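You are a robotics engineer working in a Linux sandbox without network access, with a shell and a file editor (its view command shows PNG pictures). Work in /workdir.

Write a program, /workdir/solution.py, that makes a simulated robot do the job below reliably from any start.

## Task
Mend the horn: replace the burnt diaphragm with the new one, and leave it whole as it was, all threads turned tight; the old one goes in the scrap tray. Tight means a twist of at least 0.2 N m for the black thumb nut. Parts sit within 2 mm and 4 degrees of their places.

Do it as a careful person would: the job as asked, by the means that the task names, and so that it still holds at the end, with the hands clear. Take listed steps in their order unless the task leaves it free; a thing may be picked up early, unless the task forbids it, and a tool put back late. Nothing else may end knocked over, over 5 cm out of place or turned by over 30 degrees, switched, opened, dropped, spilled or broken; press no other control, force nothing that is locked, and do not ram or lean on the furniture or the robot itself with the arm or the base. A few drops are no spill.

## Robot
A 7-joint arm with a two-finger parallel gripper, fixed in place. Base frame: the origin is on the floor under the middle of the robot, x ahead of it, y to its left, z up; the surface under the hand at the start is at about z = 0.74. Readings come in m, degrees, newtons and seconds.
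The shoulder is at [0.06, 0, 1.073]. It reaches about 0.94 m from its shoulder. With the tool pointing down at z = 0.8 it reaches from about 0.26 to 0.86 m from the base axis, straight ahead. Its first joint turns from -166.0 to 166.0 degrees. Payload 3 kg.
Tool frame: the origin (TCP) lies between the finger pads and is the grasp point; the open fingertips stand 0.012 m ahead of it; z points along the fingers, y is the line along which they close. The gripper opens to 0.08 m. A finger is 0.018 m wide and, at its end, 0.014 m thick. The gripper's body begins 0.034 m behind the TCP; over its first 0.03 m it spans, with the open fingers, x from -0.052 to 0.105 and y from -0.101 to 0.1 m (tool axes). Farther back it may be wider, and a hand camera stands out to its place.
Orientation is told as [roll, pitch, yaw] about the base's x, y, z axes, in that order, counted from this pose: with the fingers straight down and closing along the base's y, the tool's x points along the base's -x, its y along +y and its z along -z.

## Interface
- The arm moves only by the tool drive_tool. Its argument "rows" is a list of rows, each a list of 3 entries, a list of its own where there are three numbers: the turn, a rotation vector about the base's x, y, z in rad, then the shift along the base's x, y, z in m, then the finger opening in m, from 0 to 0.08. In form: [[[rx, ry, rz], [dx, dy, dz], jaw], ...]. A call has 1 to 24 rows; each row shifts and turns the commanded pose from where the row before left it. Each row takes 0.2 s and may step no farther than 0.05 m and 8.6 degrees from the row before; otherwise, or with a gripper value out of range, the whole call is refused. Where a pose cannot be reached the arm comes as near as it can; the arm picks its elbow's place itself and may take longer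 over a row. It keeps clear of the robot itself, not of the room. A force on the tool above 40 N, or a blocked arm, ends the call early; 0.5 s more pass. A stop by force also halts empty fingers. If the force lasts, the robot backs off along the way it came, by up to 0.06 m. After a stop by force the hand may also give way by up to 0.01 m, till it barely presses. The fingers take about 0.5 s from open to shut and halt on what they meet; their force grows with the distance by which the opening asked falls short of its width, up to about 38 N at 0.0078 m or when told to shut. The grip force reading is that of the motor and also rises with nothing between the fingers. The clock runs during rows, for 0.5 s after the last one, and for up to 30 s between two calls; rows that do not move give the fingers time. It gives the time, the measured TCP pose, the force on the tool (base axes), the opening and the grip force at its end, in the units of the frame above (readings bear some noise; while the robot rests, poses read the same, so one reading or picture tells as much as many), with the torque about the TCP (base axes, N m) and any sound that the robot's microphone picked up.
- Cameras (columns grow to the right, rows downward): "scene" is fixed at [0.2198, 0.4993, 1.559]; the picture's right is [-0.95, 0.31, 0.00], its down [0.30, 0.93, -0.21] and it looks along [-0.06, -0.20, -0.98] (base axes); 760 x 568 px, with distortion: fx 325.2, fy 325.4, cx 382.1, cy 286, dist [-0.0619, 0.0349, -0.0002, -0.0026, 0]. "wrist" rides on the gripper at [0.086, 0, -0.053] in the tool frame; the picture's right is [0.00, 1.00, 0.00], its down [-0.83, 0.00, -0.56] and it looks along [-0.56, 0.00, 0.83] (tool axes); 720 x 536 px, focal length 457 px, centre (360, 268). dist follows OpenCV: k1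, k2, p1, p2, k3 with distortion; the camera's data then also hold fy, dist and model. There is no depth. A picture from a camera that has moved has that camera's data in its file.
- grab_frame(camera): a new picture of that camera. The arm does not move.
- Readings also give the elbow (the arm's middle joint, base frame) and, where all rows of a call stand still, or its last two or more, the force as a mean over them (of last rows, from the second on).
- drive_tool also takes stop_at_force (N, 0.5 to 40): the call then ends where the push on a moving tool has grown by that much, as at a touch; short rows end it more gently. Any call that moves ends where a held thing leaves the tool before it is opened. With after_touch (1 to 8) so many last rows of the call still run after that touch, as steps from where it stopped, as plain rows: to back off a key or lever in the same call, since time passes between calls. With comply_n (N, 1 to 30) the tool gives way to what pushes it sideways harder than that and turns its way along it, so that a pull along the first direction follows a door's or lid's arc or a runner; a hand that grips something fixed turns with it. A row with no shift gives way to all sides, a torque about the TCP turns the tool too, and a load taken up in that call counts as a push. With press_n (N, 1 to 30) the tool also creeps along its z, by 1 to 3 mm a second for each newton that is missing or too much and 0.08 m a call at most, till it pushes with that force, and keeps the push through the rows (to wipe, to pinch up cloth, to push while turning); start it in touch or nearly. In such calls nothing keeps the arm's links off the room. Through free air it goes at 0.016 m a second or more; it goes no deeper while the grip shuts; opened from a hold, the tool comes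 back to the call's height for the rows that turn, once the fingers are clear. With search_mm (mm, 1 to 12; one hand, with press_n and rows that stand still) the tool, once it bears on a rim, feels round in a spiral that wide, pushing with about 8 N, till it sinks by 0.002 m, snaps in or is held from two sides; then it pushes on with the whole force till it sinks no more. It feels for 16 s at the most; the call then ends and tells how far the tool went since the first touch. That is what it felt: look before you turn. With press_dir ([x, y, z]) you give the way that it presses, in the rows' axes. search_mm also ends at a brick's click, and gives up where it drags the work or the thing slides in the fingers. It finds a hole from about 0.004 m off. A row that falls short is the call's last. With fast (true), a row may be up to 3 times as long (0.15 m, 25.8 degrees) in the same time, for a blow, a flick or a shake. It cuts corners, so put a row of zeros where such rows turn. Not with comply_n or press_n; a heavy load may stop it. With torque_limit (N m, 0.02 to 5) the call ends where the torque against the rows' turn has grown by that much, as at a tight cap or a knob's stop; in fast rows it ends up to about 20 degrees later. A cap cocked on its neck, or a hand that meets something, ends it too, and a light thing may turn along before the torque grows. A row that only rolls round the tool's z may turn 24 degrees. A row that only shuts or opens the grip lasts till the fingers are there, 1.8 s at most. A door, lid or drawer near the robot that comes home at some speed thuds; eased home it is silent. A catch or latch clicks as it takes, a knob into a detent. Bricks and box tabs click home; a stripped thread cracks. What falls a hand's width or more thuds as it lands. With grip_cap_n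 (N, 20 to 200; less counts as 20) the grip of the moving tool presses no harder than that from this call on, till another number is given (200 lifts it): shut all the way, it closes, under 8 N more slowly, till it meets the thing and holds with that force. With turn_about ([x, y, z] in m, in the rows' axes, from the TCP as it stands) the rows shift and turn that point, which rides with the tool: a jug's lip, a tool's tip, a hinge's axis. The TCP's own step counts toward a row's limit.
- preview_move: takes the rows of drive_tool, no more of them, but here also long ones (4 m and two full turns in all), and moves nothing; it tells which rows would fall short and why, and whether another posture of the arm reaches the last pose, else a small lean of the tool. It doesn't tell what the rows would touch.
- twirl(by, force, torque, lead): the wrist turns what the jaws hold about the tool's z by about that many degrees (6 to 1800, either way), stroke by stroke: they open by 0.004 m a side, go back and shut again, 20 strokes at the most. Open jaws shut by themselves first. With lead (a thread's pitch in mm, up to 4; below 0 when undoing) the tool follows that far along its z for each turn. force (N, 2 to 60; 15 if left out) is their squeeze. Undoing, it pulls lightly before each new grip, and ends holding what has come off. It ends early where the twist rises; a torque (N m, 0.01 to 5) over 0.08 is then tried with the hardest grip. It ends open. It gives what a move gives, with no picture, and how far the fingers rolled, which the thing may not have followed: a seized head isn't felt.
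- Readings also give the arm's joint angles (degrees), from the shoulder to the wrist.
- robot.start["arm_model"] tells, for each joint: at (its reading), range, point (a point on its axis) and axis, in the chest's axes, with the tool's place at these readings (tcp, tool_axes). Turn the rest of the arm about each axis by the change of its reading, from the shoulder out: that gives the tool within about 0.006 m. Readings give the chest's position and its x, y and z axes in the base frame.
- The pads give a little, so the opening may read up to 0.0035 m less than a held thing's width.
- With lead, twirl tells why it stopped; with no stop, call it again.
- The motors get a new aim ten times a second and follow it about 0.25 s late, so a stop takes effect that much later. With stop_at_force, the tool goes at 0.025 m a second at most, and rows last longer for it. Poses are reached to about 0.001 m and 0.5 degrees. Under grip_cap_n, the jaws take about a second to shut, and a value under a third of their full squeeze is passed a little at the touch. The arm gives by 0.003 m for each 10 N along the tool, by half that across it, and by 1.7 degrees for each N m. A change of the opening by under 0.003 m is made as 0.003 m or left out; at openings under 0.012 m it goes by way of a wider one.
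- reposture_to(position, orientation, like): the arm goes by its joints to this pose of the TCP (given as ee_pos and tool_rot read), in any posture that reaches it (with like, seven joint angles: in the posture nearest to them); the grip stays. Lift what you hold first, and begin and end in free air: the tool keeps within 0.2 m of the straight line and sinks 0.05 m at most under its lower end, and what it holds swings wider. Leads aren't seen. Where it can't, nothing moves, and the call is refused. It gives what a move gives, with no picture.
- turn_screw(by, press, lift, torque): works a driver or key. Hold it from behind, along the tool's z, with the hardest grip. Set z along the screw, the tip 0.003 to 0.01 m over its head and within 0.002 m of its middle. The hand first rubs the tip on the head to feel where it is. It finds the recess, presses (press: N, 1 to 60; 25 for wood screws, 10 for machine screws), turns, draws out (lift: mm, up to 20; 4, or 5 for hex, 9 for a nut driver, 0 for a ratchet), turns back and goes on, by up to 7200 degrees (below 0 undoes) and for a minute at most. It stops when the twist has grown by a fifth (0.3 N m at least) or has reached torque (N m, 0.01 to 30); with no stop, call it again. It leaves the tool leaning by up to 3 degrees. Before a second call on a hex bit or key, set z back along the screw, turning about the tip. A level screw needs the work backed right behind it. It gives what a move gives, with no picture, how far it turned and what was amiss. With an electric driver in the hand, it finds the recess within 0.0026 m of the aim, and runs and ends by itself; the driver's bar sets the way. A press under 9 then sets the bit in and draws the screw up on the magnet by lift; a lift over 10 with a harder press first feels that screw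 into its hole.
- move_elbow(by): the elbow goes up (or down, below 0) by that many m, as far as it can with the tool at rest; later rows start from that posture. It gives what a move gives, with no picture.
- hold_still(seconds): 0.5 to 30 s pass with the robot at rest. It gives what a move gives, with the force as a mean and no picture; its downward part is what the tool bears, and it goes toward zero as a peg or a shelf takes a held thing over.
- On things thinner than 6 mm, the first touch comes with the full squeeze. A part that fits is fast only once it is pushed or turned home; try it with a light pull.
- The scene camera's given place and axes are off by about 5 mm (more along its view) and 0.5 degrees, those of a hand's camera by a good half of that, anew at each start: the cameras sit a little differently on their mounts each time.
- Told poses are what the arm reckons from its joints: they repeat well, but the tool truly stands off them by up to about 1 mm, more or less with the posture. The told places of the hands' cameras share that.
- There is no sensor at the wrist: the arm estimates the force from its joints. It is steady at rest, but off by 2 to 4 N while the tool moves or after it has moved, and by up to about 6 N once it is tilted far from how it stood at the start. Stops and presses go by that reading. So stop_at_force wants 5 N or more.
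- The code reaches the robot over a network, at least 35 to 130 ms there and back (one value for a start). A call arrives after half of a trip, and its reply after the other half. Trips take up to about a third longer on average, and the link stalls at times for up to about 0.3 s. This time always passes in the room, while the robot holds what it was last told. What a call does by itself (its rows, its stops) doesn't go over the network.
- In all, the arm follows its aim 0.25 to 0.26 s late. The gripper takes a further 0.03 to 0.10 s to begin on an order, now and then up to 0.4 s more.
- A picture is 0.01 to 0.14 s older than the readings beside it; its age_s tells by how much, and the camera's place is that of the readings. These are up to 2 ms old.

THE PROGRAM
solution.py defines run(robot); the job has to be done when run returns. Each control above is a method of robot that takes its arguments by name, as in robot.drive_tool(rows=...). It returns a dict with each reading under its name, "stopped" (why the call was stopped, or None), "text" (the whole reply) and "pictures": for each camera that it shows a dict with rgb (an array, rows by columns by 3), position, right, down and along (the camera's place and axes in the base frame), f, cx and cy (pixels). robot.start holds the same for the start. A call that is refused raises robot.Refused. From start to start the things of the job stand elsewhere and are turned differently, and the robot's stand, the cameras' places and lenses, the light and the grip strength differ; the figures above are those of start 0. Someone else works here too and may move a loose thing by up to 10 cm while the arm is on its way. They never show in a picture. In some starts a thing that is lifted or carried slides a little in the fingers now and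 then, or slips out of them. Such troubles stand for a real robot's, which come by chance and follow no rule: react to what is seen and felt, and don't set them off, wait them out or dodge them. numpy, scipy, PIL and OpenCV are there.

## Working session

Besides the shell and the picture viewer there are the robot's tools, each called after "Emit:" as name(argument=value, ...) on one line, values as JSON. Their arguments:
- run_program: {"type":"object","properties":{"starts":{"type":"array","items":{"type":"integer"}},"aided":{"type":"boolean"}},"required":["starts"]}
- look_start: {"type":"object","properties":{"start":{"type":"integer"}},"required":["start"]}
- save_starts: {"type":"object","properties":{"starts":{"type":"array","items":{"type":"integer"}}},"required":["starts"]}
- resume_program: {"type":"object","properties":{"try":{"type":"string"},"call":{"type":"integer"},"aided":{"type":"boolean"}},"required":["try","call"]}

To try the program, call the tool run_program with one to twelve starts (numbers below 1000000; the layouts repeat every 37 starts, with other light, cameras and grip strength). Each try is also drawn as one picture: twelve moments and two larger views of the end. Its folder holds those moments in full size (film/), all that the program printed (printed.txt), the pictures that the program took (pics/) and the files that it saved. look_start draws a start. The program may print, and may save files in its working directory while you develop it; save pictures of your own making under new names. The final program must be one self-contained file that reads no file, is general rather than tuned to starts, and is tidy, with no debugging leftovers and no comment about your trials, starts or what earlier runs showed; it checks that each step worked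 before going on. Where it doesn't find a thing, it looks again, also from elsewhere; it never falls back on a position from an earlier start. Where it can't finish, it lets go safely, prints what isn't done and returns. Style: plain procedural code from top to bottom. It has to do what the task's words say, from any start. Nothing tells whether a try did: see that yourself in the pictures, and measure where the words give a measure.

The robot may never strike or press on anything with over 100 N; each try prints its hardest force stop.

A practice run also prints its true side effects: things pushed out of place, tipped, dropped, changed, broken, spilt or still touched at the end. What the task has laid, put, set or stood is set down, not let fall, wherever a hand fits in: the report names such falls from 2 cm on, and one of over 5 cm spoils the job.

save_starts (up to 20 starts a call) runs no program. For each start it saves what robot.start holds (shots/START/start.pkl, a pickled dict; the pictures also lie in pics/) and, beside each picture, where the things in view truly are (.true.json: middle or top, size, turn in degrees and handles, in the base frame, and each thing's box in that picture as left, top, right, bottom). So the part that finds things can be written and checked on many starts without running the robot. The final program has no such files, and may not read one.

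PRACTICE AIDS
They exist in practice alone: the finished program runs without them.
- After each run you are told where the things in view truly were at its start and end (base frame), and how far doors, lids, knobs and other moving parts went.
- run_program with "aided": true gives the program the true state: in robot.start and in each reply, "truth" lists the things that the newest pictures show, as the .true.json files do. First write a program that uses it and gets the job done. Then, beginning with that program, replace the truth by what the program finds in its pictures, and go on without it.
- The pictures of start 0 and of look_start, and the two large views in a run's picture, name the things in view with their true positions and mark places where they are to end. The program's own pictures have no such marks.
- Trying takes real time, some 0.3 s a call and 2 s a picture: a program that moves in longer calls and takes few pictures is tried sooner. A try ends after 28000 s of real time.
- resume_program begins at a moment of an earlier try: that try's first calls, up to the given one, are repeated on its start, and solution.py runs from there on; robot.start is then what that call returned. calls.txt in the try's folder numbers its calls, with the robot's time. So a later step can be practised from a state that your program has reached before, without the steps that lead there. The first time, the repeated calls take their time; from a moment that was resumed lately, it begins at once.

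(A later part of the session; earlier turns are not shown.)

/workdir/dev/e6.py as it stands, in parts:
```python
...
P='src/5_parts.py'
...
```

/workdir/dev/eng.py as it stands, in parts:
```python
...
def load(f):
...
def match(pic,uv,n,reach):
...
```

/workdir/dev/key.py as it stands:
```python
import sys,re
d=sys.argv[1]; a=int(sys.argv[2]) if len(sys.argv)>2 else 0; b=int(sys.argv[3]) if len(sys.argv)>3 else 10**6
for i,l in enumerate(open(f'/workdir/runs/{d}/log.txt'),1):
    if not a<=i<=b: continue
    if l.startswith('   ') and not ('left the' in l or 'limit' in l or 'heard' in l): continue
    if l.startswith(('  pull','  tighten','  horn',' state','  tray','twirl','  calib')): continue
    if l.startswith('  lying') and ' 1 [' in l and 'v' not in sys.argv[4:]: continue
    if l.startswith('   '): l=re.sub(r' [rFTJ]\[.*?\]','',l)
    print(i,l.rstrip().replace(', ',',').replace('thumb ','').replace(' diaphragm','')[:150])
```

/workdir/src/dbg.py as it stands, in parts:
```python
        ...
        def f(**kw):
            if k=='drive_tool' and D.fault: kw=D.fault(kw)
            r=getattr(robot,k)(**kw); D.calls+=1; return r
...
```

View /workdir/runs/024_start101/film.png

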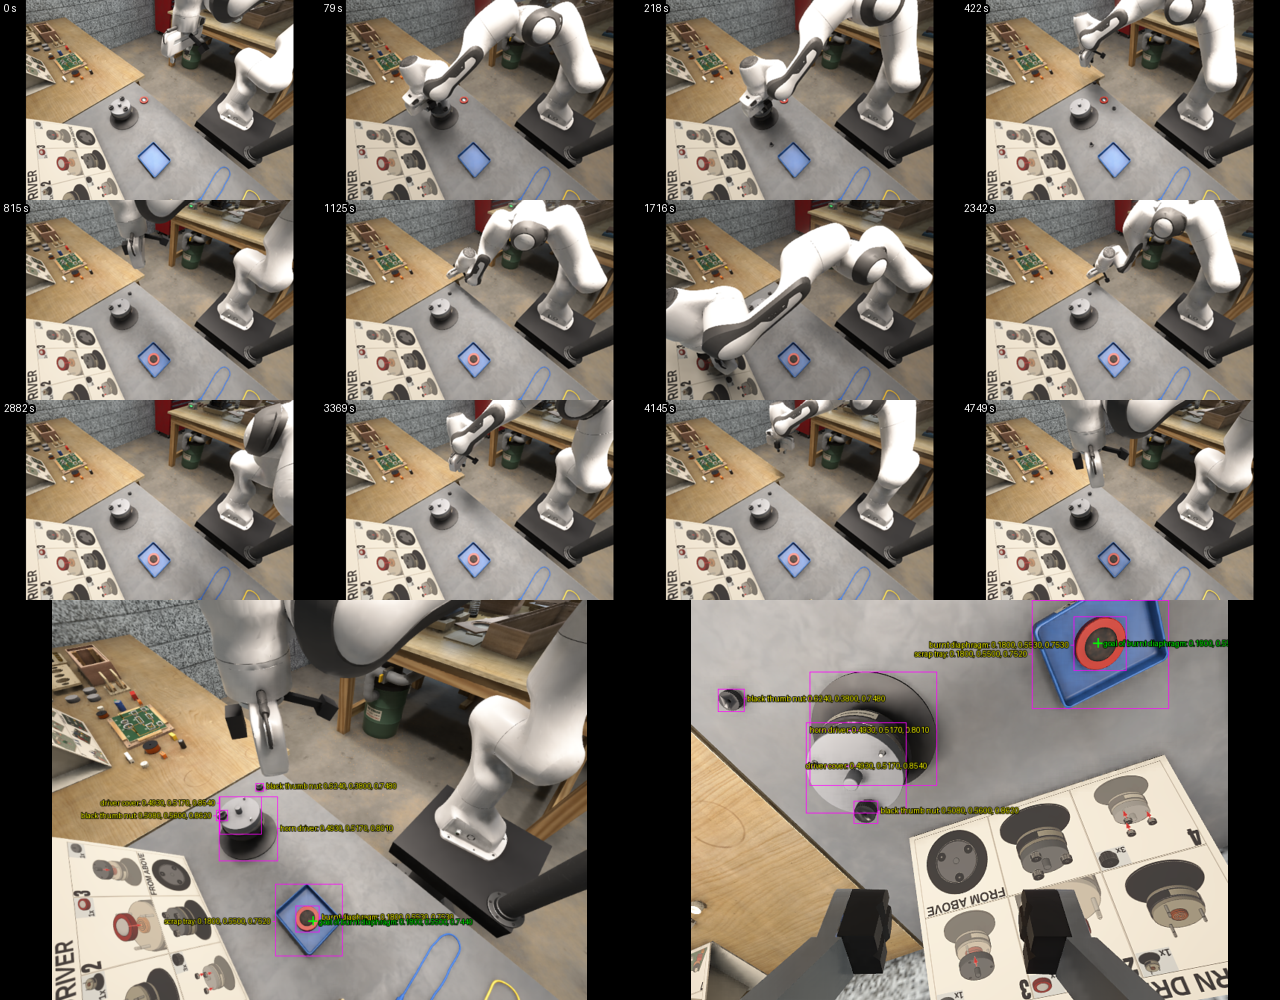

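```bash
cd /workdir; for s in 102 103 104; do echo "--- $s"; python3 dev/key.py 024_start$s | grep -E "FAULT|TROUBLE|lying|pick|set down|heard|draw" | cut -c1-130; done
```

```text
--- 102
70   lying new 3 [0.7937,0.4531,0.7403] 0.9474 [0.7991,0.4554,0.7403] [0.0123,0.0122,0.9998]
131  set down nut [0.5242,0.3903,0.7403] 10 1.439e-17 0 -4.691
133  FAULT nut 6 12
135  TROUBLE the nut slipped out of the fingers
162   lying nut 3 [0.6158,0.7632,0.7403] 0.3343 [0.6263,0.7402,0.7479] [0.3642,0.5892,0.7213]
173   lying nut 3 [0.8073,0.3216,0.7403] 0.381 [0.8209,0.317,0.7592] [0.0047,-0.8678,-0.4969]
203   lying nut 3 [0.5555,0.545,0.8543] 0.7808 [0.5549,0.545,0.8546] [0.0263,0.0004,0.9997]
204  pick nut [0.5549,0.545,0.8543] [0.0,0.0,1.0] -10 0 1.793
220  set down nut [0.5242,0.3903,0.7403] -40 -0.1 0 -4.727
292  set down nut [0.3042,0.4783,0.7403] 20 1.712e-17 0 -4.557
296  FAULT nut 1 5
297    drive 5 {} t349.5 p[0.3175,0.4857,0.925] w0.0000 g29  ['heard: thud']
298  TROUBLE the nut slipped out of the fingers
329   lying nut 3 [0.3393,0.4959,0.7403] 0.8079 [0.3388,0.4964,0.7401] [0.0246,0.0002,0.9997]
330  pick nut [0.3388,0.4964,0.7403] [0.0,0.0,1.0] 10 0 0.0016
342  set down nut [0.3042,0.4783,0.7403] -10 0 0 -4.603
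418  set down nut [0.5882,0.3863,0.7403] 110 8.17e-18 0 -4.424
440  pick cover [0.5554,0.5743,0.8323] [0.0,0.0,1.0] 40 0 0.5976
457  set down cover [0.4122,0.4303,0.7403] 0 -0.1 0 -4.765
479  pick burnt [0.5561,0.5744,0.8323] [0.0,0.0,1.0] 40 10 1.295
498  set down burnt [0.3295,0.6003,0.7443] 0 10 0 1.614
533  pick new [0.7991,0.4554,0.7403] [0.0,0.0,1.0] -30 -34 2.392
548  set down new [0.6762,0.4263,0.7403] 80 -34 0 -4.723
549  FAULT new 1 7
551  TROUBLE the new slipped out of the fingers
577   lying new 3 [0.7978,0.4554,0.7403] 0.9496 [0.798,0.456,0.7398] [0.0093,0.0092,0.9999]
578  pick new [0.798,0.456,0.7403] [0.0,0.0,1.0] -30 -34 2.307
595  set down new [0.6762,0.4263,0.7403] 50 -28 5.9 -4.154
596  FAULT new 3 7
597    drive 7 {} t651.6 p[0.7915,0.4559,0.8993] w0.0000 g33  ['heard: thud']
598  TROUBLE the new slipped out of the fingers
624   lying new 3 [0.803,0.4589,0.7403] 0.9549 [0.8028,0.459,0.7399] [0.0102,0.0093,0.9999]
625  pick new [0.8028,0.459,0.7403] [0.0,0.0,1.0] -20 -34 2.895
640  set down new [0.6762,0.4263,0.7403] 120 -20 14 -3.82
680   lying new 3 [0.6765,0.4265,0.7403] 0.9503 [0.6765,0.4262,0.7402] [0.0111,0.0138,0.9998]
681  pick new [0.6765,0.4262,0.7403] [0.0,0.0,1.0] 10 0 0
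717  pick cover [0.4132,0.4305,0.7403] [0.0,0.0,1.0] 10 0 0
736  FAULT cover 2 6
738  TROUBLE the cover slipped out of the fingers
762   lying cover 3 [0.4311,0.4561,0.7403] 0.8907 [0.4313,0.456,0.7399] [0.0018,0.0039,1.0]
763  pick cover [0.4313,0.456,0.7403] [0.0,0.0,1.0] 10 0 0
801  pick nut [0.5242,0.3907,0.7404] [0.0,0.0,1.0] -40 0 0.02646
880  pick nut [0.3044,0.4787,0.7404] [0.0,0.0,1.0] -10 0 0.01173
956  pick nut [0.5874,0.3873,0.7405] [0.0,0.0,1.0] 10 0 0.004136
--- 103
61   lying new 3 [0.725,0.5167,0.7402] 0.9411 [0.7241,0.5167,0.7402] [0.0084,0.0109,0.9999]
116  set down nut [0.2424,0.5335,0.7402] 10 -2.435e-18 0 -4.483
188  set down nut [0.2344,0.4575,0.7402] 0 6.097e-17 0 -4.425
264  set down nut [0.1944,0.5935,0.7402] 0 -9.731e-20 0 -4.37
285  pick cover [0.5425,0.5621,0.8322] [0.0,0.0,1.0] 10 0 0.5843
301  set down cover [0.3504,0.4855,0.7402] 0 -0.2 0 -4.776
321  pick burnt [0.5431,0.5618,0.8322] [0.0,0.0,1.0] 10 10 1.285
343  set down burnt [0.3292,0.651,0.7442] 50 10.2 0 1.718
377  pick new [0.7241,0.5167,0.7402] [0.0,0.0,1.0] 30 -18 0.6724
389  set down new [0.1584,0.5055,0.7402] -30 -18 0 -4.186
407  pick new [0.1581,0.5062,0.7401] [0.0,0.0,1.0] -50 0 0.03355
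439  pick cover [0.3499,0.4856,0.7403] [0.0,0.0,1.0] 10 0 0
471  pick nut [0.2428,0.534,0.7404] [0.0,0.0,1.0] 10 0 0
553  pick nut [0.2346,0.4581,0.7403] [0.0,0.0,1.0] 10 0 0
573  FAULT nut 5 7
574    drive 7 {} t782.1 p[0.2347,0.4583,0.9251] w0.0000 g36  ['heard: thud']
575  TROUBLE the nut slipped out of the fingers
607   lying nut 3 [0.3455,0.5419,0.7402] 0.8125 [0.3447,0.5436,0.7401] [0.0218,-0.0188,0.9996]
608  pick nut [0.3447,0.5436,0.7402] [0.0,0.0,1.0] 10 0 0.0016
682  pick nut [0.1947,0.5946,0.7403] [0.0,0.0,1.0] 10 0 0.005771
699  FAULT nut 4 7
700    drive 7 {} t957.6 p[0.1951,0.5947,0.9252] w0.0000 g36  ['heard: thud']
701  TROUBLE the nut slipped out of the fingers
727   lying nut 3 [0.1811,0.5565,0.7402] 0.7991 [0.1811,0.5581,0.7565] [0.0006,-0.0109,-0.9999]
728  pick nut [0.1811,0.5581,0.7565] [0.0006,-0.0109,-0.9999] 50 52 2.9
741  set down nut [0.3584,0.5215,0.7402] 40 -32 96.16 0.2454
787   lying nut 3 [0.3906,0.6827,0.7442] 0.3296 [0.3777,0.7044,0.7629] [-0.1813,-0.9347,-0.3058]
798   lying nut 3 [0.2806,0.5976,0.7442] 0.395 [0.2945,0.6051,0.759] [-0.0659,-0.9816,-0.1792]
830   lying nut 3 [0.2678,0.6381,0.7442] 0.3125 [0.2695,0.6236,0.7558] [-0.994,0.1084,-0.0117]
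841   lying nut 3 [0.2707,0.2632,0.7402] 0.03976 [0.285,0.2634,0.7544] [0.087,0.8495,0.5203]
871   lying nut 3 [0.3606,0.5183,0.7402] 0.7159 [0.3617,0.5094,0.7531] [-0.1851,0.9827,0.0057]
872  pick nut [0.3617,0.5094,0.7531] [-0.1851,0.9827,0.0057] 41.31 12 1.951
886  set down nut [0.3624,0.5055,0.7402] 40 -32 44.95 -2.449
926   lying nut 3 [0.5483,0.6463,0.7402] 0.279 [0.566,0.6463,0.7528] [-0.6296,-0.7742,-0.0655]
937   lying nut 3 [0.3654,0.4923,0.7402] 0.7993 [0.3657,0.4928,0.7402] [-0.0352,-0.0102,0.9993]
938  pick nut [0.3657,0.4928,0.7402] [0.0,0.0,1.0] 10 0 0
957  FAULT nut 2 6
959  TROUBLE the nut slipped out of the fingers
989   lying nut 3 [0.5238,0.521,0.8542] 0.8271 [0.5237,0.5212,0.854] [0.0041,0.0033,1.0]
990  pick nut [0.5237,0.5212,0.8542] [0.0,0.0,1.0] 50 0 0.7856
--- 104
59   lying new 3 [0.415,0.391,0.7398] 0.9445 [0.4147,0.3907,0.7406] [0.0171,0.0085,0.9998]
121  set down nut [0.343,0.4728,0.7398] 60 1.498e-18 0 -4.757
196  set down nut [0.539,0.3888,0.7398] 30 6.021e-18 0 -4.624
199  FAULT nut 4 8
200    drive 8 {} t277.3 p[0.5369,0.3977,0.9248] w0.0000 g28  ['heard: thud']
201  TROUBLE the nut slipped out of the fingers
234   lying nut 3 [0.5319,0.4107,0.7398] 0.8616 [0.532,0.4104,0.7402] [0.0041,-0.0058,1.0]
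235  pick nut [0.532,0.4104,0.7398] [0.0,0.0,1.0] 60 0 0.09002
247  set down nut [0.539,0.3888,0.7398] 60 0.2 0 -4.669
318  set down nut [0.267,0.4768,0.7398] 60 -7.47e-19 0 -4.595
339  pick cover [0.507,0.5688,0.8318] [0.0,0.0,1.0] 40 0 0.6386
355  set down cover [0.651,0.4328,0.7398] 0 -0.1 0 -4.656
375  pick burnt [0.5072,0.5691,0.8318] [0.0,0.0,1.0] 40 10 1.356
397  set down burnt [0.2293,0.6012,0.7438] -10 10 0 1.586
431  pick new [0.4147,0.3907,0.7398] [0.0,0.0,1.0] 10 0 0
465  pick cover [0.6512,0.4336,0.7399] [0.0,0.0,1.0] 10 0 0
503  pick nut [0.3428,0.4735,0.7399] [0.0,0.0,1.0] -10 0 0.01186
522  FAULT nut 5 11
523    drive 11 {} t595.9 p[0.4008,0.5286,0.9241] w0.0000 g28  ['heard: thud']
524  TROUBLE the nut slipped out of the fingers
553   lying nut 3 [0.387,0.5178,0.7398] 0.8228 [0.3871,0.5176,0.7403] [-0.0293,-0.0105,0.9995]
554  pick nut [0.3871,0.5176,0.7398] [0.0,0.0,1.0] -40 -8 0.7078
567  set down nut [0.343,0.4728,0.7398] -20 -8 0 -4.801
583  pick nut [0.3437,0.4732,0.74] [0.0,0.0,1.0] -10 0 0.01138
659  pick nut [0.5386,0.3892,0.7399] [0.0,0.0,1.0] -30 0 0.02194
733  pick nut [0.2671,0.4775,0.7399] [0.0,0.0,1.0] 10 0 0.001234
751  FAULT nut 2 12
752    drive 12 {} t958.0 p[0.3332,0.5066,0.9246] w0.0000 g29  ['heard: thud']
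753  TROUBLE the nut slipped out of the fingers
783   lying nut 3 [0.5074,0.5666,0.8538] 0.3339 [0.5103,0.5756,0.8668] [-0.4777,-0.8758,-0.0696]
794   lying nut 3 [0.5072,0.5664,0.8538] 0.3369 [0.5098,0.5758,0.8671] [-0.4596,-0.8849,-0.0754]
824   lying nut 3 [0.5266,0.638,0.7398] 0.3564 [0.5337,0.6336,0.7503] [0.4343,0.8701,0.2329]
835   lying nut 3 [0.5266,0.638,0.7398] 0.4042 [0.5363,0.6324,0.751] [0.4795,0.8472,0.2289]
863   lying nut 3 [0.1848,0.533,0.7398] 0.7632 [0.1855,0.5323,0.757] [-0.0024,-0.0193,-0.9998]
864  pick nut [0.1855,0.5323,0.757] [-0.0024,-0.0193,-0.9998] 20 -22 4.602
879  set down nut [0.579,0.3928,0.7398] -60 52 -105.5 0.7964
927   lying nut 3 [0.7454,0.288,0.7398] 0.47 [0.7462,0.2813,0.7467] [0.84,0.0068,0.5426]
928  pick nut [0.7462,0.2813,0.7467] [0.84,0.0068,0.5426] -21.83 12 1.223
948  TROUBLE the fingers missed the nut
950  pick nut [0.7482,0.2797,0.7466] [0.856,-0.0006,0.517] 157.8 -12 1.318
986   lying nut 3 [0.5263,0.4868,0.7398] 0.3905 [0.5214,0.4625,0.7489] [-0.1221,0.8886,0.4421]
997   lying nut 3 [0.7573,0.307,0.7398] 0.4383 [0.7467,0.2962,0.7476] [0.8631,-0.0021,0.5051]
1023   lying nut 3 [0.5002,0.3106,0.7398] 0.3837 [0.5007,0.3018,0.7472] [0.0146,0.86,0.5101]
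1034   lying nut 3 [0.5564,0.1028,0.7398] 0.2225 [0.5407,0.0797,0.7506] [0.0134,0.9747,0.2233]
1064   lying nut 3 [0.5378,0.7704,0.7398] 0.4222 [0.5348,0.7783,0.7588] [0.3145,-0.7431,-0.5907]
1075   lying nut 3 [0.3298,0.7899,0.7398] 0.2157 [0.3423,0.7735,0.7594] [-0.997,0.0527,-0.0567]
1105   lying nut 3 [0.5792,0.7908,0.7398] 0.2549 [0.5815,0.7924,0.7546] [0.4796,-0.847,0.2293]
1116   lying nut 3 [-0.0191,0.8549,0.7398] 0.2915 [-0.0313,0.8553,0.7569] [-0.0053,-0.9315,-0.3638]
1147   lying nut 3 [0.4975,0.3274,0.7398] 0.3612 [0.4997,0.3029,0.7486] [-0.0018,0.9069,0.4213]
1158   lying nut 3 [0.7483,0.2912,0.7398] 0.5146 [0.7572,0.2814,0.7594] [-0.8671,0.0541,-0.4951]
1159  pick nut [0.7572,0.2814,0.7594] [-0.8671,0.0541,-0.4951] 154.4 42 1.935
1194   lying nut 3 [0.5462,0.4879,0.7398] 0.3178 [0.5343,0.4644,0.7479] [-0.2105,0.8437,0.4938]
1205   lying nut 3 [0.5598,0.4989,0.7398] 0.2608 [0.5403,0.5012,0.7555] [0.4661,-0.845,-0.2622]
1231   lying nut 3 [0.7503,0.3103,0.7398] 0.4889 [0.763,0.2959,0.7591] [-0.8826,-0.0058,-0.4702]
1232  pick nut [0.763,0.2959,0.7591] [-0.8826,-0.0058,-0.4702] 157.6 42 1.903
1266   lying nut 3 [0.5759,0.5177,0.7398] 0.2504 [0.5684,0.5224,0.7521] [0.3283,0.9446,0.0026]
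1277   lying nut 3 [0.5295,0.4881,0.7398] 0.3258 [0.5295,0.4636,0.7484] [-0.2009,0.8561,0.4761]
1303   lying nut 3 [0.742,0.3116,0.7398] 0.4636 [0.7603,0.2971,0.7623] [-0.8733,-0.0051,-0.4872]
1304  pick nut [0.7603,0.2971,0.7623] [-0.8733,-0.0051,-0.4872] 157.3 42 1.926
1338   lying nut 3 [0.5306,0.4884,0.7398] 0.3382 [0.5295,0.4638,0.7486] [-0.2087,0.8589,0.4676]
1349   lying nut 3 [0.7491,0.3344,0.7398] 0.3771 [0.7583,0.3299,0.7593] [-0.8254,0.139,-0.5471]
1375   lying nut 3 [0.7509,0.3117,0.7398] 0.4561 [0.7458,0.2959,0.7491] [0.8503,-0.004,0.5263]
1376  pick nut [0.7458,0.2959,0.7491] [0.8503,-0.004,0.5263] 156.4 -10 1.345
1409   lying nut 3 [0.7579,0.2959,0.7398] 0.4334 [0.7599,0.2835,0.7579] [-0.8622,0.1599,-0.4807]
1420   lying nut 3 [0.5267,0.4831,0.7398] 0.3602 [0.5141,0.4617,0.7491] [-0.043,0.8936,0.4468]
1446   lying nut 3 [0.7452,0.3116,0.7398] 0.4275 [0.7456,0.2961,0.7481] [0.8395,0.0113,0.5432]
1457   lying nut 3 [0.5895,0.5513,0.7398] 0.26 [0.5921,0.5417,0.7487] [-0.824,0.2633,0.5016]
1486   lying nut 3 [0.5381,0.7701,0.7398] 0.431 [0.533,0.7782,0.7581] [0.2929,-0.753,-0.5892]
1497   lying nut 3 [0.5821,0.386,0.7398] 0.7236 [0.5899,0.3829,0.7534] [-0.9518,0.3065,-0.0103]
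1498  pick nut [0.5899,0.3829,0.7534] [-0.9518,0.3065,-0.0103] -53.7 -8 2.021
1506  TROUBLE the nut does not stay where it was seen
1537   lying nut 3 [0.6635,0.4487,0.7398] 0.8073 [0.6632,0.4482,0.7566] [-0.0086,-0.0301,-0.9995]
1538  pick nut [0.6632,0.4482,0.7566] [-0.0086,-0.0301,-0.9995] -80.02 38 3.181
1552  set down nut [0.631,0.4248,0.7398] 20 -32 110.7 1.033
1596   lying nut 3 [0.7485,0.3044,0.7398] 0.4559 [0.7608,0.29,0.7632] [-0.879,-0.006,-0.4768]
1597  pick nut [0.7608,0.29,0.7632] [-0.879,-0.006,-0.4768] 157.9 42 1.912
1631   lying nut 3 [0.6161,0.3984,0.7398] 0.8689 [0.6161,0.3983,0.7402] [-0.0027,-0.0055,1.0]
1632  pick nut [0.6161,0.3983,0.7398] [0.0,0.0,1.0] 10 0 0
1644  set down nut [0.651,0.4448,0.7398] 0 0.2 0 -4.82
1645  FAULT nut 4 7
1646    drive 7 {} t1711.5 p[0.616,0.3983,0.9254] w0.0000 g29  ['heard: thud']
1647  TROUBLE the nut slipped out of the fingers
1678   lying nut 3 [0.7526,0.3071,0.7398] 0.4464 [0.7578,0.2906,0.7592] [-0.8523,0.0695,-0.5184]
1689   lying nut 3 [0.764,0.3954,0.7398] 0.3864 [0.7385,0.404,0.7485] [0.9013,-0.0015,0.4333]
1715   lying nut 3 [0.625,0.3863,0.7398] 0.7297 [0.6186,0.394,0.753] [0.633,-0.7742,-0.0041]
1716  pick nut [0.6186,0.394,0.753] [0.633,-0.7742,-0.0041] -85.93 52 1.117
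1734  set down nut [0.603,0.4048,0.7398] 10 -32 6.929 -4.405
1751  pick nut [0.6021,0.404,0.7399] [0.0,0.0,1.0] 10 0 0.00305
1768  FAULT nut 9 12
1769    drive 12 {} t1819.2 p[0.5735,0.4861,0.9245] w0.0000 g28  ['heard: thud']
1770  TROUBLE the nut slipped out of the fingers
1802   lying nut 3 [0.5787,0.4755,0.7398] 0.8186 [0.5784,0.4759,0.7402] [-0.0086,-0.0377,0.9993]
1803  pick nut [0.5784,0.4759,0.7398] [0.0,0.0,1.0] 80 -12 0.6997
1815  set down nut [0.343,0.4728,0.7398] 10 -11.7 0 -4.792
1834  pick nut [0.343,0.4725,0.7399] [0.0,0.0,1.0] 10 0 0.001314
```

```bash
cd /workdir; sed -n 584,616p runs/024_start101/log.txt | cut -c1-330; grep -n "fell short" -B6 runs/024_start101/log.txt | grep -v truth | cut -c1-260 | head -60
```

```text
   drive 7 {} t733.5 p[0.4076, 0.344, 0.9256] r[0.1, 0.0, 54.6] F[-2.1, -1.2, 0.8] T[0.37, -0.38, 0.06] w0.0250 g46 J[42, 3, 2, 138, 0, 38, -9]  
   drive 11 {} t736.3 p[0.4347, 0.4341, 0.926] r[0.2, -0.5, 128.6] F[-3.5, -2.1, 1.0] T[0.38, -0.67, -0.02] w0.0250 g46 J[38, 15, 11, 121, -3, 43, -77]  
 FAULT thumb nut 7 9
   drive 9 {} t739.4 p[0.4477, 0.5101, 0.9244] r[-0.1, 0.2, -172.1] F[-2.0, -1.3, 1.7] T[0.29, -0.45, -0.08] w0.0000 g36 J[36, 26, 18, 106, -10, 49, -128]  ['heard: thud']
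 TROUBLE the thumb nut slipped out of the fingers
   drive 2 {} t740.4 p[0.4478, 0.5099, 0.9258] r[-0.1, 0.2, -172.2] F[-2.0, -1.4, 1.6] T[0.16, -0.5, 0.03] w0.0000 g36 J[36, 26, 18, 105, -10, 49, -128]  ['heard: thud']
   drive 12 {} t743.4 p[0.4172, 0.4694, 0.9907] r[4.6, 3.1, 109.8] F[-0.4, -1.2, 0.1] T[0.5, -0.28, -0.02] w0.0000 g35 J[43, 14, 10, 110, -3, 60, -54]  
   drive 9 {} t745.8 p[0.3937, 0.4384, 1.0374] r[0.2, 10.2, 52.5] F[-3.0, -1.5, -1.2] T[0.44, -0.5, -0.01] w0.0000 g36 J[46, 8, 6, 111, 0, 70, 0]  
    PIC 45 held None
      truth horn[0.493, 0.517, 0.801] y-20 t0; diap[0.493, 0.517, 0.841] y114 t0; cove[0.493, 0.517, 0.854] y-20 t0; nut[0.508, 0.56, 0.862] y-7 t0; nut[0.194, -0.096, 0.059] y103 t90; nut[0.624, 0.38, 0.748] y106 t0; burn[0.18, 0.553, 0.753] y-22 t0; tray[0.18, 0.55, 0.752] y0 t0;
  lying thumb nut 1 [0.3897, 0.7601, 0.7405] 0.5113 [0.3815, 0.7563, 0.7601] [0.3605, -0.6967, -0.6202]
  lying thumb nut 1 [0.3217, 0.7601, 0.7405] 0.4946 [0.3195, 0.7645, 0.7595] [-0.5406, -0.6214, -0.5672]
  lying thumb nut 1 [0.4597, 0.5861, 0.7405] 0.4885 [0.4777, 0.5708, 0.7545] [-0.9459, 0.3072, -0.1044]
  lying thumb nut 1 [0.1977, 0.5361, 0.7445] None None None
  lying thumb nut 1 [0.6157, 0.2701, 0.7405] 0.5677 [0.6048, 0.2711, 0.7532] [-0.3868, -0.9221, -0.0004]
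  lying thumb nut 1 [0.4597, 0.7601, 0.7405] 0.593 [0.462, 0.7627, 0.7595] [-0.8375, -0.2474, -0.4873]
  lying thumb nut 1 [0.4757, 0.7361, 0.7405] 0.5634 [0.4722, 0.7414, 0.7604] [-0.5453, -0.5412, -0.6402]
  lying thumb nut 1 [0.2317, 0.5101, 0.7445] 0.3872 [0.2293, 0.4846, 0.7524] [-0.1075, 0.8701, 0.481]
  lying thumb nut 1 [0.5937, 0.5261, 0.7405] None None None
  lying thumb nut 1 [0.5048, 0.4763, 0.8545] None None None
  lying thumb nut 1 [0.4448, 0.5103, 0.8545] 0.5773 [0.4189, 0.4968, 0.8631] [0.9085, 0.1285, 0.3977]
  lying thumb nut 1 [0.4868, 0.4703, 0.8545] 0.4848 [0.4688, 0.4452, 0.8632] [0.2846, 0.8521, 0.4393]
  lying thumb nut 1 [0.5408, 0.5263, 0.8545] 0.09571 [0.5289, 0.5162, 0.8631] [0.7227, -0.4624, 0.5137]
   drive 10 {} t750.5 p[0.3538, 0.7297, 0.9439] r[-0.2, -0.2, -7.0] F[-2.8, -2.4, 0.5] T[0.51, -0.51, 0.11] w0.0000 g35 J[68, 55, 0, 51, 0, 73, 75]  
    PIC 46 held None
      truth horn[0.493, 0.517, 0.801] y-20 t0; diap[0.493, 0.517, 0.841] y114 t0; cove[0.493, 0.517, 0.854] y-20 t0; nut[0.508, 0.56, 0.862] y-7 t0; nut[0.194, -0.096, 0.059] y103 t90; nut[0.624, 0.38, 0.748] y106 t0; tray[0.18, 0.55, 0.752] y0 t0;
   drive 12 {} t753.6 p[0.4287, 0.6813, 0.9441] r[-0.1, 0.1, 72.7] F[-1.3, -2.5, -0.8] T[0.46, -0.47, -0.04] w0.0000 g35 J[54, 51, 11, 58, -9, 70, -7]  
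    PIC 47 held None
      truth horn[0.493, 0.517, 0.801] y-20 t0; diap[0.493, 0.517, 0.841] y114 t0; cove[0.493, 0.517, 0.854] y-20 t0; nut[0.508, 0.56, 0.862] y-7 t0; nut[0.194, -0.096, 0.059] y103 t90; nut[0.624, 0.38, 0.748] y106 t0; tray[0.18, 0.55, 0.752] y0 t0;
   drive 12 {} t756.8 p[0.4858, 0.6586, 0.9445] r[0.0, 0.1, 152.4] F[-0.8, -1.4, -0.7] T[0.41, -0.37, 0.15] w0.0000 g35 J[45, 56, 22, 52, -19, 73, -88]  
    PIC 48 held None
      truth horn[0.493, 0.517, 0.801] y-20 t0; diap[0.493, 0.517, 0.841] y114 t0; cove[0.493, 0.517, 0.854] y-20 t0; nut[0.508, 0.56, 0.862] y-7 t0; nut[0.194, -0.096, 0.059] y103 t90; nut[0.624, 0.38, 0.748] y106 t0; burn[0.18, 0.553, 0.753] y-22 t0; tray[0.18, 0.55, 0.752] y0 t0;
  lying thumb nut 3 [0.4532, 0.7601, 0.7405] 0.2566 [0.4629, 0.7648, 0.7629] [0.4466, -0.8279, 0.3393]
3099-  lying thumb nut 1 [0.5248, 0.4923, 0.8545] None None None
3100-  lying thumb nut 1 [0.4928, 0.5443, 0.8545] None None None
3101-   drive 10 {} t2770.3 p[0.1587, 0.2816, 0.944] r[0.0, 0.3, -14.3] F[-0.2, -2.8, 0.9] T[0.7, -0.49, 0.3] w0.0400 g0 J[29, -46, 50, 169, 43, 54, 53]  
3102-    PIC 456 held None
3104-   drive 12 {} t2774.3 p[0.1964, 0.2135, 0.9442] r[0.3, 0.1, 42.5] F[0.0, -1.4, -1.3] T[0.61, -0.38, 0.05] w0.0400 g0 J[106, -76, -63, 173, -61, 79, 58]  
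3105: TROUBLE the arm fell short: None
--
3977-    PIC 604 held None
3979-  lying thumb nut 3 [-0.2678, 0.6868, 0.7405] 0.3724 [-0.2591, 0.6989, 0.7516] [-0.962, -0.0748, 0.2627]
3980-   drive 11 {} t3499.0 p[-0.255, 0.7015, 0.9446] r[0.2, -0.1, 132.1] F[-0.9, -2.4, -1.0] T[0.48, -0.44, 0.03] w0.0400 g0 J[94, 54, 34, 61, -28, 72, -6]  
3981-   elbow t3500.5 p[-0.2557, 0.7019, 0.9448] r[0.0, 0.0, 132.3] F[-2.6, -2.5, -1.1] T[0.36, -0.71, 0.14] w0.0400 g0 J[112, 49, 3, 61, -3, 68, -16]  
3982-   drive 13 {} t3503.3 p[-0.3132, 0.6768, 0.945] r[0.0, 0.0, 60.7] F[-0.5, -1.4, 0.8] T[0.35, -0.5, 0.02] w0.0400 g0 J[111, 51, 12, 59, -10, 69, 62] stopped in row 12: the arm was blocked (arm near the robot's body); the commanded pose is now the measured
3983: TROUBLE the arm fell short: stopped in row 12: the arm was blocked (arm near the robot's body); the commanded pose is now the measured one
--
5437-  lying thumb nut 3 [0.6931, 0.2458, 0.7405] 0.4157 [0.6935, 0.2323, 0.7513] [0.829, 0.0022, 0.5593]
5438-   drive 13 {} t4736.2 p[0.3528, 0.3407, 0.9448] r[-0.2, 0.1, 36.8] F[-0.2, -3.3, 0.3] T[0.6, -0.24, 0.2] w0.0400 g0 J[24, -5, 24, 145, 3, 39, 10]  
5439-   drive 8 {} t4738.3 p[0.1469, 0.2789, 0.9439] r[0.1, -0.3, -12.9] F[0.0, -2.3, -0.8] T[0.61, -0.14, 0.15] w0.0400 g0 J[44, -41, 36, 171, 31, 47, 63]  
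5440-    PIC 852 held None
5442-   drive 12 {} t4741.9 p[0.1843, 0.2196, 0.9439] r[-0.2, 0.1, 38.2] F[0.4, -1.3, -0.2] T[0.48, -0.3, 0.22] w0.0400 g0 J[109, -76, -62, 173, -61, 79, 66]  
5443: TROUBLE the arm fell short: None
```

```bash
cd /workdir; grep -l "slipped" runs/0[01]*/printed.txt runs/02[0-3]*/printed.txt; for f in $(grep -l "slipped" runs/0[01]*/log.txt runs/02[0-3]*/log.txt); do echo $f; grep -n "slipped" -B5 $f | grep -v "truth" | cut -c1-300; done | head -70; ls runs | wc -l; cat runs/017*/printed.txt | sort | uniq -c
```

```text
runs/017_start13/printed.txt
runs/017_start28/printed.txt
runs/017_start13/log.txt
99-off after 13
100-   drive 4 {'stop_at_force': 15} t130.6 p[0.5325, 0.4964, 0.8901] r[0.2, 0.1, -178.2] F[0.2, -0.3, -1.0] T[0.02, -0.15, -0.26] w0.0253 g38 J[19, 40, 32, 93, -26, 53, -120]  
101- set down thumb nut [0.1695, 0.5405, 0.7404] 10 4.699e-18
102-   drive 3 {} t132.0 p[0.5316, 0.4965, 0.9257] r[0.2, 0.0, -178.2] F[1.1, 0.2, -1.5] T[0.0, 0.08, -0.1] w0.0253 g38 J[18, 37, 33, 93, -24, 56, -121]  
103-   drive 15 {} t135.6 p[0.1697, 0.5404, 0.9257] r[0.0, 0.0, 88.5] F[0.9, -0.4, -0.8] T[0.01, 0.0, -0.03] w0.0000 g28 J[47, 14, 31, 126, -10, 42, -2] stopped in row 15: the held thing left the tool; the commanded pose is now the measured one ['heard: thud']
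104: TROUBLE the thumb nut slipped out of the fingers
--
191-off after 13
192-   drive 4 {'stop_at_force': 15} t249.7 p[0.4625, 0.5359, 0.8907] r[-0.2, 0.0, -171.8] F[1.0, -0.1, -0.7] T[0.14, -0.07, -0.18] w0.0245 g39 J[16, 42, 43, 97, -34, 54, -115]  
193- set down thumb nut [0.1695, 0.4405, 0.7404] 10 1.328e-18
194-   drive 3 {} t251.1 p[0.4621, 0.5357, 0.925] r[-0.2, 0.0, -171.8] F[1.3, -0.3, -0.4] T[0.15, -0.03, -0.04] w0.0245 g38 J[15, 39, 45, 97, -32, 57, -116]  
195-   drive 15 {} t253.7 p[0.2392, 0.4821, 0.9249] r[-0.2, 0.0, 114.7] F[0.2, -0.9, -0.4] T[0.27, 0.08, -0.01] w0.0000 g29 J[22, 9, 46, 133, -11, 39, -36] stopped in row 11: the held thing left the tool; the commanded pose is now the measured one ['heard: thud']
196: TROUBLE the thumb nut slipped out of the fingers
runs/017_start28/log.txt
357- set down new diaphragm [0.6803, 0.4299, 0.7401] -80 26.1
358-   drive 7 {} t446.3 p[0.7942, 0.4529, 0.9254] r[-0.1, 26.1, -158.5] F[1.5, -1.0, 0.6] T[0.04, 0.03, 0.02] w0.0562 g49 J[18, 61, 25, 55, -36, 42, -153]  
359-   drive 24 {} t451.7 p[0.7162, 0.4348, 0.9259] r[17.1, -2.0, 27.0] F[1.2, -1.7, 1.0] T[0.05, 0.06, 0.05] w0.0562 g49 J[22, 53, 12, 60, 7, 64, 0]  
360-   drive 11 {} t454.5 p[0.6842, 0.4264, 0.9258] r[0.2, 26.3, -45.1] F[-0.1, -1.2, 1.3] T[0.06, -0.13, -0.08] w0.0562 g49 J[25, 53, 5, 58, 21, 76, 67]  
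361-   drive 5 {} t456.2 p[0.6847, 0.4259, 0.8061] r[-0.2, 26.2, -45.7] F[0.0, -0.3, 1.2] T[-0.12, 0.01, 0.01] w0.0000 g34 J[25, 64, 5, 56, 21, 68, 64] stopped in row 5: the held thing left the tool; the commanded pose is now the measured one 
362: TROUBLE the new diaphragm slipped out of the fingers
64
      1 Not done: look the bench over; undo nut 1; undo nut 2; undo nut 3; lift the cover off; scrap the burnt diaphragm; seat the new diaphragm; put the cover back; tighten nut 1; tighten nut 2; tighten nut 3.
      2 Not done: seat the new diaphragm; put the cover back; tighten nut 1; tighten nut 2; tighten nut 3.
      1 Not done: tighten nut 2; tighten nut 3.
      8 The horn is mended.
      4 a nut does not get tight
      1 searched [0.052, 0.2953, 0.0538]
      1 searched [0.3169, -0.6763, 0.0411]
      1 searched [0.8759, -1.5876, -6.375]
      2 the arm fell short: None
      2 the arm fell short: stopped in row 2: the force on the tool passed its limit at 40 N (the readings are from after the stop); the commanded pose is now the measured one
     12 the hand cannot get at the new diaphragm
      1 the horn had to be looked for again
      6 the horn is not where it was seen
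      1 the new diaphragm did not come to rest on its place
      1 the new diaphragm slipped out of the fingers
      2 the new diaphragm was not found
      1 the nut could not be turned: None
      1 the thumb nut is not where it was set down
      2 the thumb nut slipped out of the fingers
```

```bash
cd /workdir; cat dev/base.py; cat > dev/t11.py <<'E'
import re,glob,pickle,numpy as np
# single-view scores of true and false sightings
tr=[];fa=[]
for d in sorted(glob.glob('/workdir/runs/024_start*')):
    L=open(d+'/log.txt').read().split('\n'); P=pickle.load(open(d+'/pics.pkl','rb')); p=None; n=0
    for l in L[:2200]:
        m=re.match(r' +PIC (\d+)',l)
        if m: p=P[int(m.group(1))-1]; n=int(m.group(1))
        m=re.match(r'  lying (.*) (\d) \[(.*?)\] ([\d.]+) \[(.*?)\] \[(.*?)\]',l)
        if m and m.group(2)=='1':
            pos=np.array(eval(m.group(5))); ax=np.array(eval(m.group(6))); s=float(m.group(4)); name=m.group(1)
            c=pos+0.008*ax
            T=[t for t in p['truth'] if ('nut' in t['name'])==('nut' in name) and np.linalg.norm(np.array(t['centre'])-c)<0.015]
            (tr if T else fa).append((name,s,d[-3:],n,T and T[0]['tilt']))
for t in tr: print(t)
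for nm in ('thumb nut','new diaphragm','burnt diaphragm','cover'):
    s=[f[1] for f in fa if f[0]==nm]
    if s: print(nm,len(s),np.percentile(s,[50,75,90,97,100]))
E
python3 dev/t11.py
```

```text
exec(open('/workdir/dev/common.py').read())
for _f in ('2_motion','4_scene','5_parts'): exec(open(f'/workdir/src/{_f}.py').read())
def note(*a): pass
def init():
    vars(S).update(held=None, bench=0.74, tray_pos=None, failed=[])
    S.nuts = [new_part("thumb nut", NUT + COLLAR, 0.026, 0.0106, 0.015, 0.04, (x, y, COVER_TOP)) for x, y in STUDS]
    S.cover = new_part("cover", COVER, 0.017, 0.033, 0.037, 0.04, (0, 0, PLATE))
    S.old = new_part("burnt diaphragm", RING + DOME, 0.058, 0.006, 0.014, 0.076, (0, 0, PLATE))
    S.new = new_part("new diaphragm", RING + DOME, 0.058, 0.006, 0.014, 0.076, (0, 0, PLATE))
    S.new.mounted = False
    S.parts = S.nuts + [S.cover, S.old, S.new]
def runpic(d,n):
    """n-th picture (1-based, as in log) of a run, with S restored"""
    PP=pickle.load(open(f'/workdir/runs/{d}/pics.pkl','rb')); P=PP[n-1]
    F=sorted(glob.glob(f'/workdir/runs/{d}/pics/*wrist.png'))
    F=F[-len(PP):]
    init(); v=wview(F[n-1],P['width'],P['cam'],P.get('ee')); S.bench=P['bench']; S.horn_pos,S.horn_rot=P['horn']
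    for p,m,q in zip(S.parts,P['mounted'],P['pos']): p.mounted=m; p.pos=q
    for p,r in zip(S.parts,P.get('rot',[])): p.rot=r
    if 'tray' in P: S.tray_pos,S.tray_yaw=P['tray']
    if P['held']:
        S.held=[p for p in S.parts if p.name==P['held'][0]][0]; S.held_pos,S.held_rot=P['held'][1:]
    v.truth=P['truth']; return v
('new diaphragm', 0.9445, '101', 8, 0)
('new diaphragm', 0.9445, '101', 8, 0)
('thumb nut', 0.8433, '101', 19, 0)
('thumb nut', 0.8439, '101', 19, 0)
('burnt diaphragm', 0.9364, '101', 33, 0)
('burnt diaphragm', 0.9418, '101', 33, 0)
('thumb nut', 0.2314, '101', 148, 0)
('new diaphragm', 0.9283, '102', 8, 0)
('new diaphragm', 0.9282, '102', 8, 0)
('thumb nut', 0.8171, '102', 13, 0)
('thumb nut', 0.8163, '102', 13, 0)
('thumb nut', 0.9483, '102', 20, 0)
('thumb nut', 0.9488, '102', 20, 0)
('thumb nut', 0.8862, '102', 28, 0)
('thumb nut', 0.8736, '102', 28, 0)
('burnt diaphragm', 0.9495, '102', 45, 0)
('burnt diaphragm', 0.9474, '102', 45, 0)
('new diaphragm', 0.9551, '102', 47, 0)
('new diaphragm', 0.9548, '102', 47, 0)
('new diaphragm', 0.9463, '102', 52, 0)
('new diaphragm', 0.9482, '102', 52, 0)
('new diaphragm', 0.9598, '102', 58, 0)
('new diaphragm', 0.9599, '102', 58, 0)
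('cover', 0.9072, '102', 66, 0)
('burnt diaphragm', 0.9632, '102', 85, 0)
('burnt diaphragm', 0.9623, '102', 85, 0)
('new diaphragm', 0.9409, '103', 8, 0)
('new diaphragm', 0.9412, '103', 8, 0)
('burnt diaphragm', 0.9627, '103', 28, 0)
('burnt diaphragm', 0.9631, '103', 28, 0)
('thumb nut', 0.6643, '103', 43, 0)
('thumb nut', 0.8006, '103', 52, 180)
('thumb nut', 0.8001, '103', 52, 180)
('thumb nut', 0.7191, '103', 56, 180)
('thumb nut', 0.5214, '103', 58, 90)
('thumb nut', 0.5149, '103', 58, 90)
('thumb nut', 0.5021, '103', 65, 90)
('thumb nut', 0.5021, '103', 65, 90)
('thumb nut', 0.6452, '103', 72, 90)
('thumb nut', 0.616, '103', 72, 90)
('thumb nut', 0.7181, '103', 76, 90)
('thumb nut', 0.8462, '103', 78, 0)
('thumb nut', 0.8383, '103', 78, 0)
('thumb nut', 0.8694, '103', 86, 0)
('thumb nut', 0.8694, '103', 86, 0)
('burnt diaphragm', 0.9732, '103', 94, 0)
('burnt diaphragm', 0.9725, '103', 94, 0)
('new diaphragm', 0.9563, '104', 8, 0)
('new diaphragm', 0.9564, '104', 8, 0)
('thumb nut', 0.8153, '104', 16, 0)
('thumb nut', 0.814, '104', 16, 0)
('burnt diaphragm', 0.9661, '104', 33, 0)
('burnt diaphragm', 0.9717, '104', 33, 0)
('thumb nut', 0.8647, '104', 41, 0)
('thumb nut', 0.8555, '104', 41, 0)
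('thumb nut', 0.7915, '104', 57, 180)
('thumb nut', 0.796, '104', 57, 180)
('thumb nut', 0.8162, '104', 71, 180)
('thumb nut', 0.8097, '104', 71, 180)
('thumb nut', 0.7809, '104', 75, 180)
('thumb nut', 0.5916, '104', 77, 90)
('thumb nut', 0.5805, '104', 77, 90)
('thumb nut', 0.483, '104', 83, 90)
('thumb nut', 0.4821, '104', 83, 90)
('thumb nut', 0.5938, '104', 97, 90)
('thumb nut', 0.5881, '104', 97, 90)
('thumb nut', 0.5313, '104', 111, 90)
('thumb nut', 0.4622, '104', 111, 90)
('thumb nut', 0.5172, '104', 119, 90)
('thumb nut', 0.384, '104', 119, 90)
('thumb nut', 0.5099, '104', 131, 90)
('thumb nut', 0.4229, '104', 131, 90)
('thumb nut', 0.4802, '104', 143, 90)
('thumb nut', 0.4819, '104', 143, 90)
('thumb nut', 0.4852, '104', 155, 90)
('thumb nut', 0.4852, '104', 155, 90)
('thumb nut', 0.5887, '104', 169, 90)
('thumb nut', 0.5893, '104', 169, 90)
('thumb nut', 0.8517, '104', 177, 180)
('thumb nut', 0.8517, '104', 177, 180)
('thumb nut', 0.7462, '104', 181, 180)
('thumb nut', 0.823, '104', 183, 0)
('thumb nut', 0.6499, '104', 183, 0)
('thumb nut', 0.934, '104', 188, 0)
('thumb nut', 0.934, '104', 188, 0)
('thumb nut', 0.4559, '104', 193, 90)
('thumb nut', 0.4406, '104', 193, 90)
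('thumb nut', 0.6444, '104', 200, 90)
('thumb nut', 0.7288, '104', 200, 90)
('thumb nut', 0.6933, '104', 204, 90)
('thumb nut', 0.9132, '104', 208, 0)
('thumb nut', 0.9139, '104', 208, 0)
('burnt diaphragm', 0.9511, '104', 219, 0)
('burnt diaphragm', 0.9446, '104', 219, 0)
thumb nut 871 [0.504   0.5773  0.6761  0.76948 0.9554 ]
new diaphragm 22 [0.5144   0.615525 0.66527  0.685109 0.7013  ]
burnt diaphragm 7 [0.4329  0.51695 0.6001  0.6001  0.6001 ]
cover 5 [0.2651   0.3024   0.33366  0.348248 0.3545  ]
```

```bash
cd /workdir; cat dev/common.py | head -60; cat > dev/t12.py <<'E'
import re,glob,pickle,numpy as np,cv2
from scipy import ndimage
tiles=[]
for d in sorted(glob.glob('/workdir/runs/024_start*')):
    st=pickle.load(open(sorted(glob.glob(d+'/state_*.pkl'),key=lambda f:int(f.split('_')[-1][:-4]))[1],'rb'))['S']
    G=st['grid']; bare=st['bare']; K=2
    img=cv2.resize(np.dstack([bare*120+60]*3).astype(np.uint8),None,fx=K,fy=K,interpolation=0)
    L=open(d+'/log.txt').read().split('\n'); P=pickle.load(open(d+'/pics.pkl','rb')); p=None; n=0
    for l in L[:2200]:
        m=re.match(r' +PIC (\d+)',l)
        if m: p=P[int(m.group(1))-1]; n=int(m.group(1))
        m=re.match(r'  lying (.*) (\d) \[(.*?)\] ([\d.]+) \[(.*?)\] \[(.*?)\]',l)
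        if m and m.group(2)=='1' and 'nut' in m.group(1):
            pos=np.array(eval(m.group(5))); ax=np.array(eval(m.group(6))); s=float(m.group(4)); name=m.group(1)
            c=pos+0.008*ax
            T=[t for t in p['truth'] if ('nut' in t['name']) and np.linalg.norm(np.array(t['centre'])-c)<0.015]
            q=((c[:2]-G[0,0,:2])/0.004*K).astype(int)
            if s>0.35: cv2.circle(img,tuple(map(int,q)),2+2*(s>0.65),(0,255,0) if T else (0,0,255),1)
    tiles.append(img[::-1])
cv2.imwrite('/workdir/view/fp.png',np.vstack([np.hstack(tiles[:2]),np.hstack(tiles[2:])]))
E
python3 dev/t12.py
```

```text
import pickle,json,sys,time,glob
exec(open('/workdir/src/1_head.py').read()); exec(open('/workdir/src/3_vision.py').read())
np.set_printoptions(precision=4,suppress=True,linewidth=200)
def note(*a): print(*a)
def loadpic(f):
    p=json.load(open(f[:-4]+'.json')); p['rgb']=cv2.imread(f)[:,:,::-1].copy(); return p
def wview(f,width=0.08,cam=np.zeros(6),ee=None):
    p=loadpic(f); v=make_view(p)
    A=np.array([[0,1,0],[-0.8263,0,-0.5633],[-0.5633,0,0.8263]]).T
    S.axes=v.axes@A.T; S.pos=v.eye-S.axes@CAMERA; S.width=width; S.camera=cam
    if ee: S.pos=np.array(ee[0]); S.axes=Rotation.from_euler('xyz',ee[1],degrees=True).as_matrix()@DOWN
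    S.robot=SimpleNamespace(grab_frame=lambda camera:{'pictures':{'wrist':p}})
    v=wrist_view(); v.rgb=p['rgb']; v.name=f; v.tool=(S.pos,S.axes); return v
def draw(v,items,sc=1,gamma=0.7):
    im=(255*(v.rgb[:,:,::-1]/255)**gamma*(0.6+0.4*v.clear[...,None])).astype('u1'); im=cv2.resize(im,None,fx=sc,fy=sc,interpolation=cv2.INTER_CUBIC)
    for shape,p,r in items:
        P,_=outline(shape,(v.eye-p)@r)
        for u,w in project(v,p+P@r.T): cv2.circle(im,(int(round((u+.5)*sc-.5)),int(round((w+.5)*sc-.5))),0 if sc<2 else 1,(0,255,0),-1)
    return im
def tile(ims,cols,name):
    ims=list(ims)
    while len(ims)%cols: ims.append(ims[0]*0)
    cv2.imwrite('/workdir/view/'+name,np.vstack([np.hstack(ims[i:i+cols]) for i in range(0,len(ims),cols)]))
```

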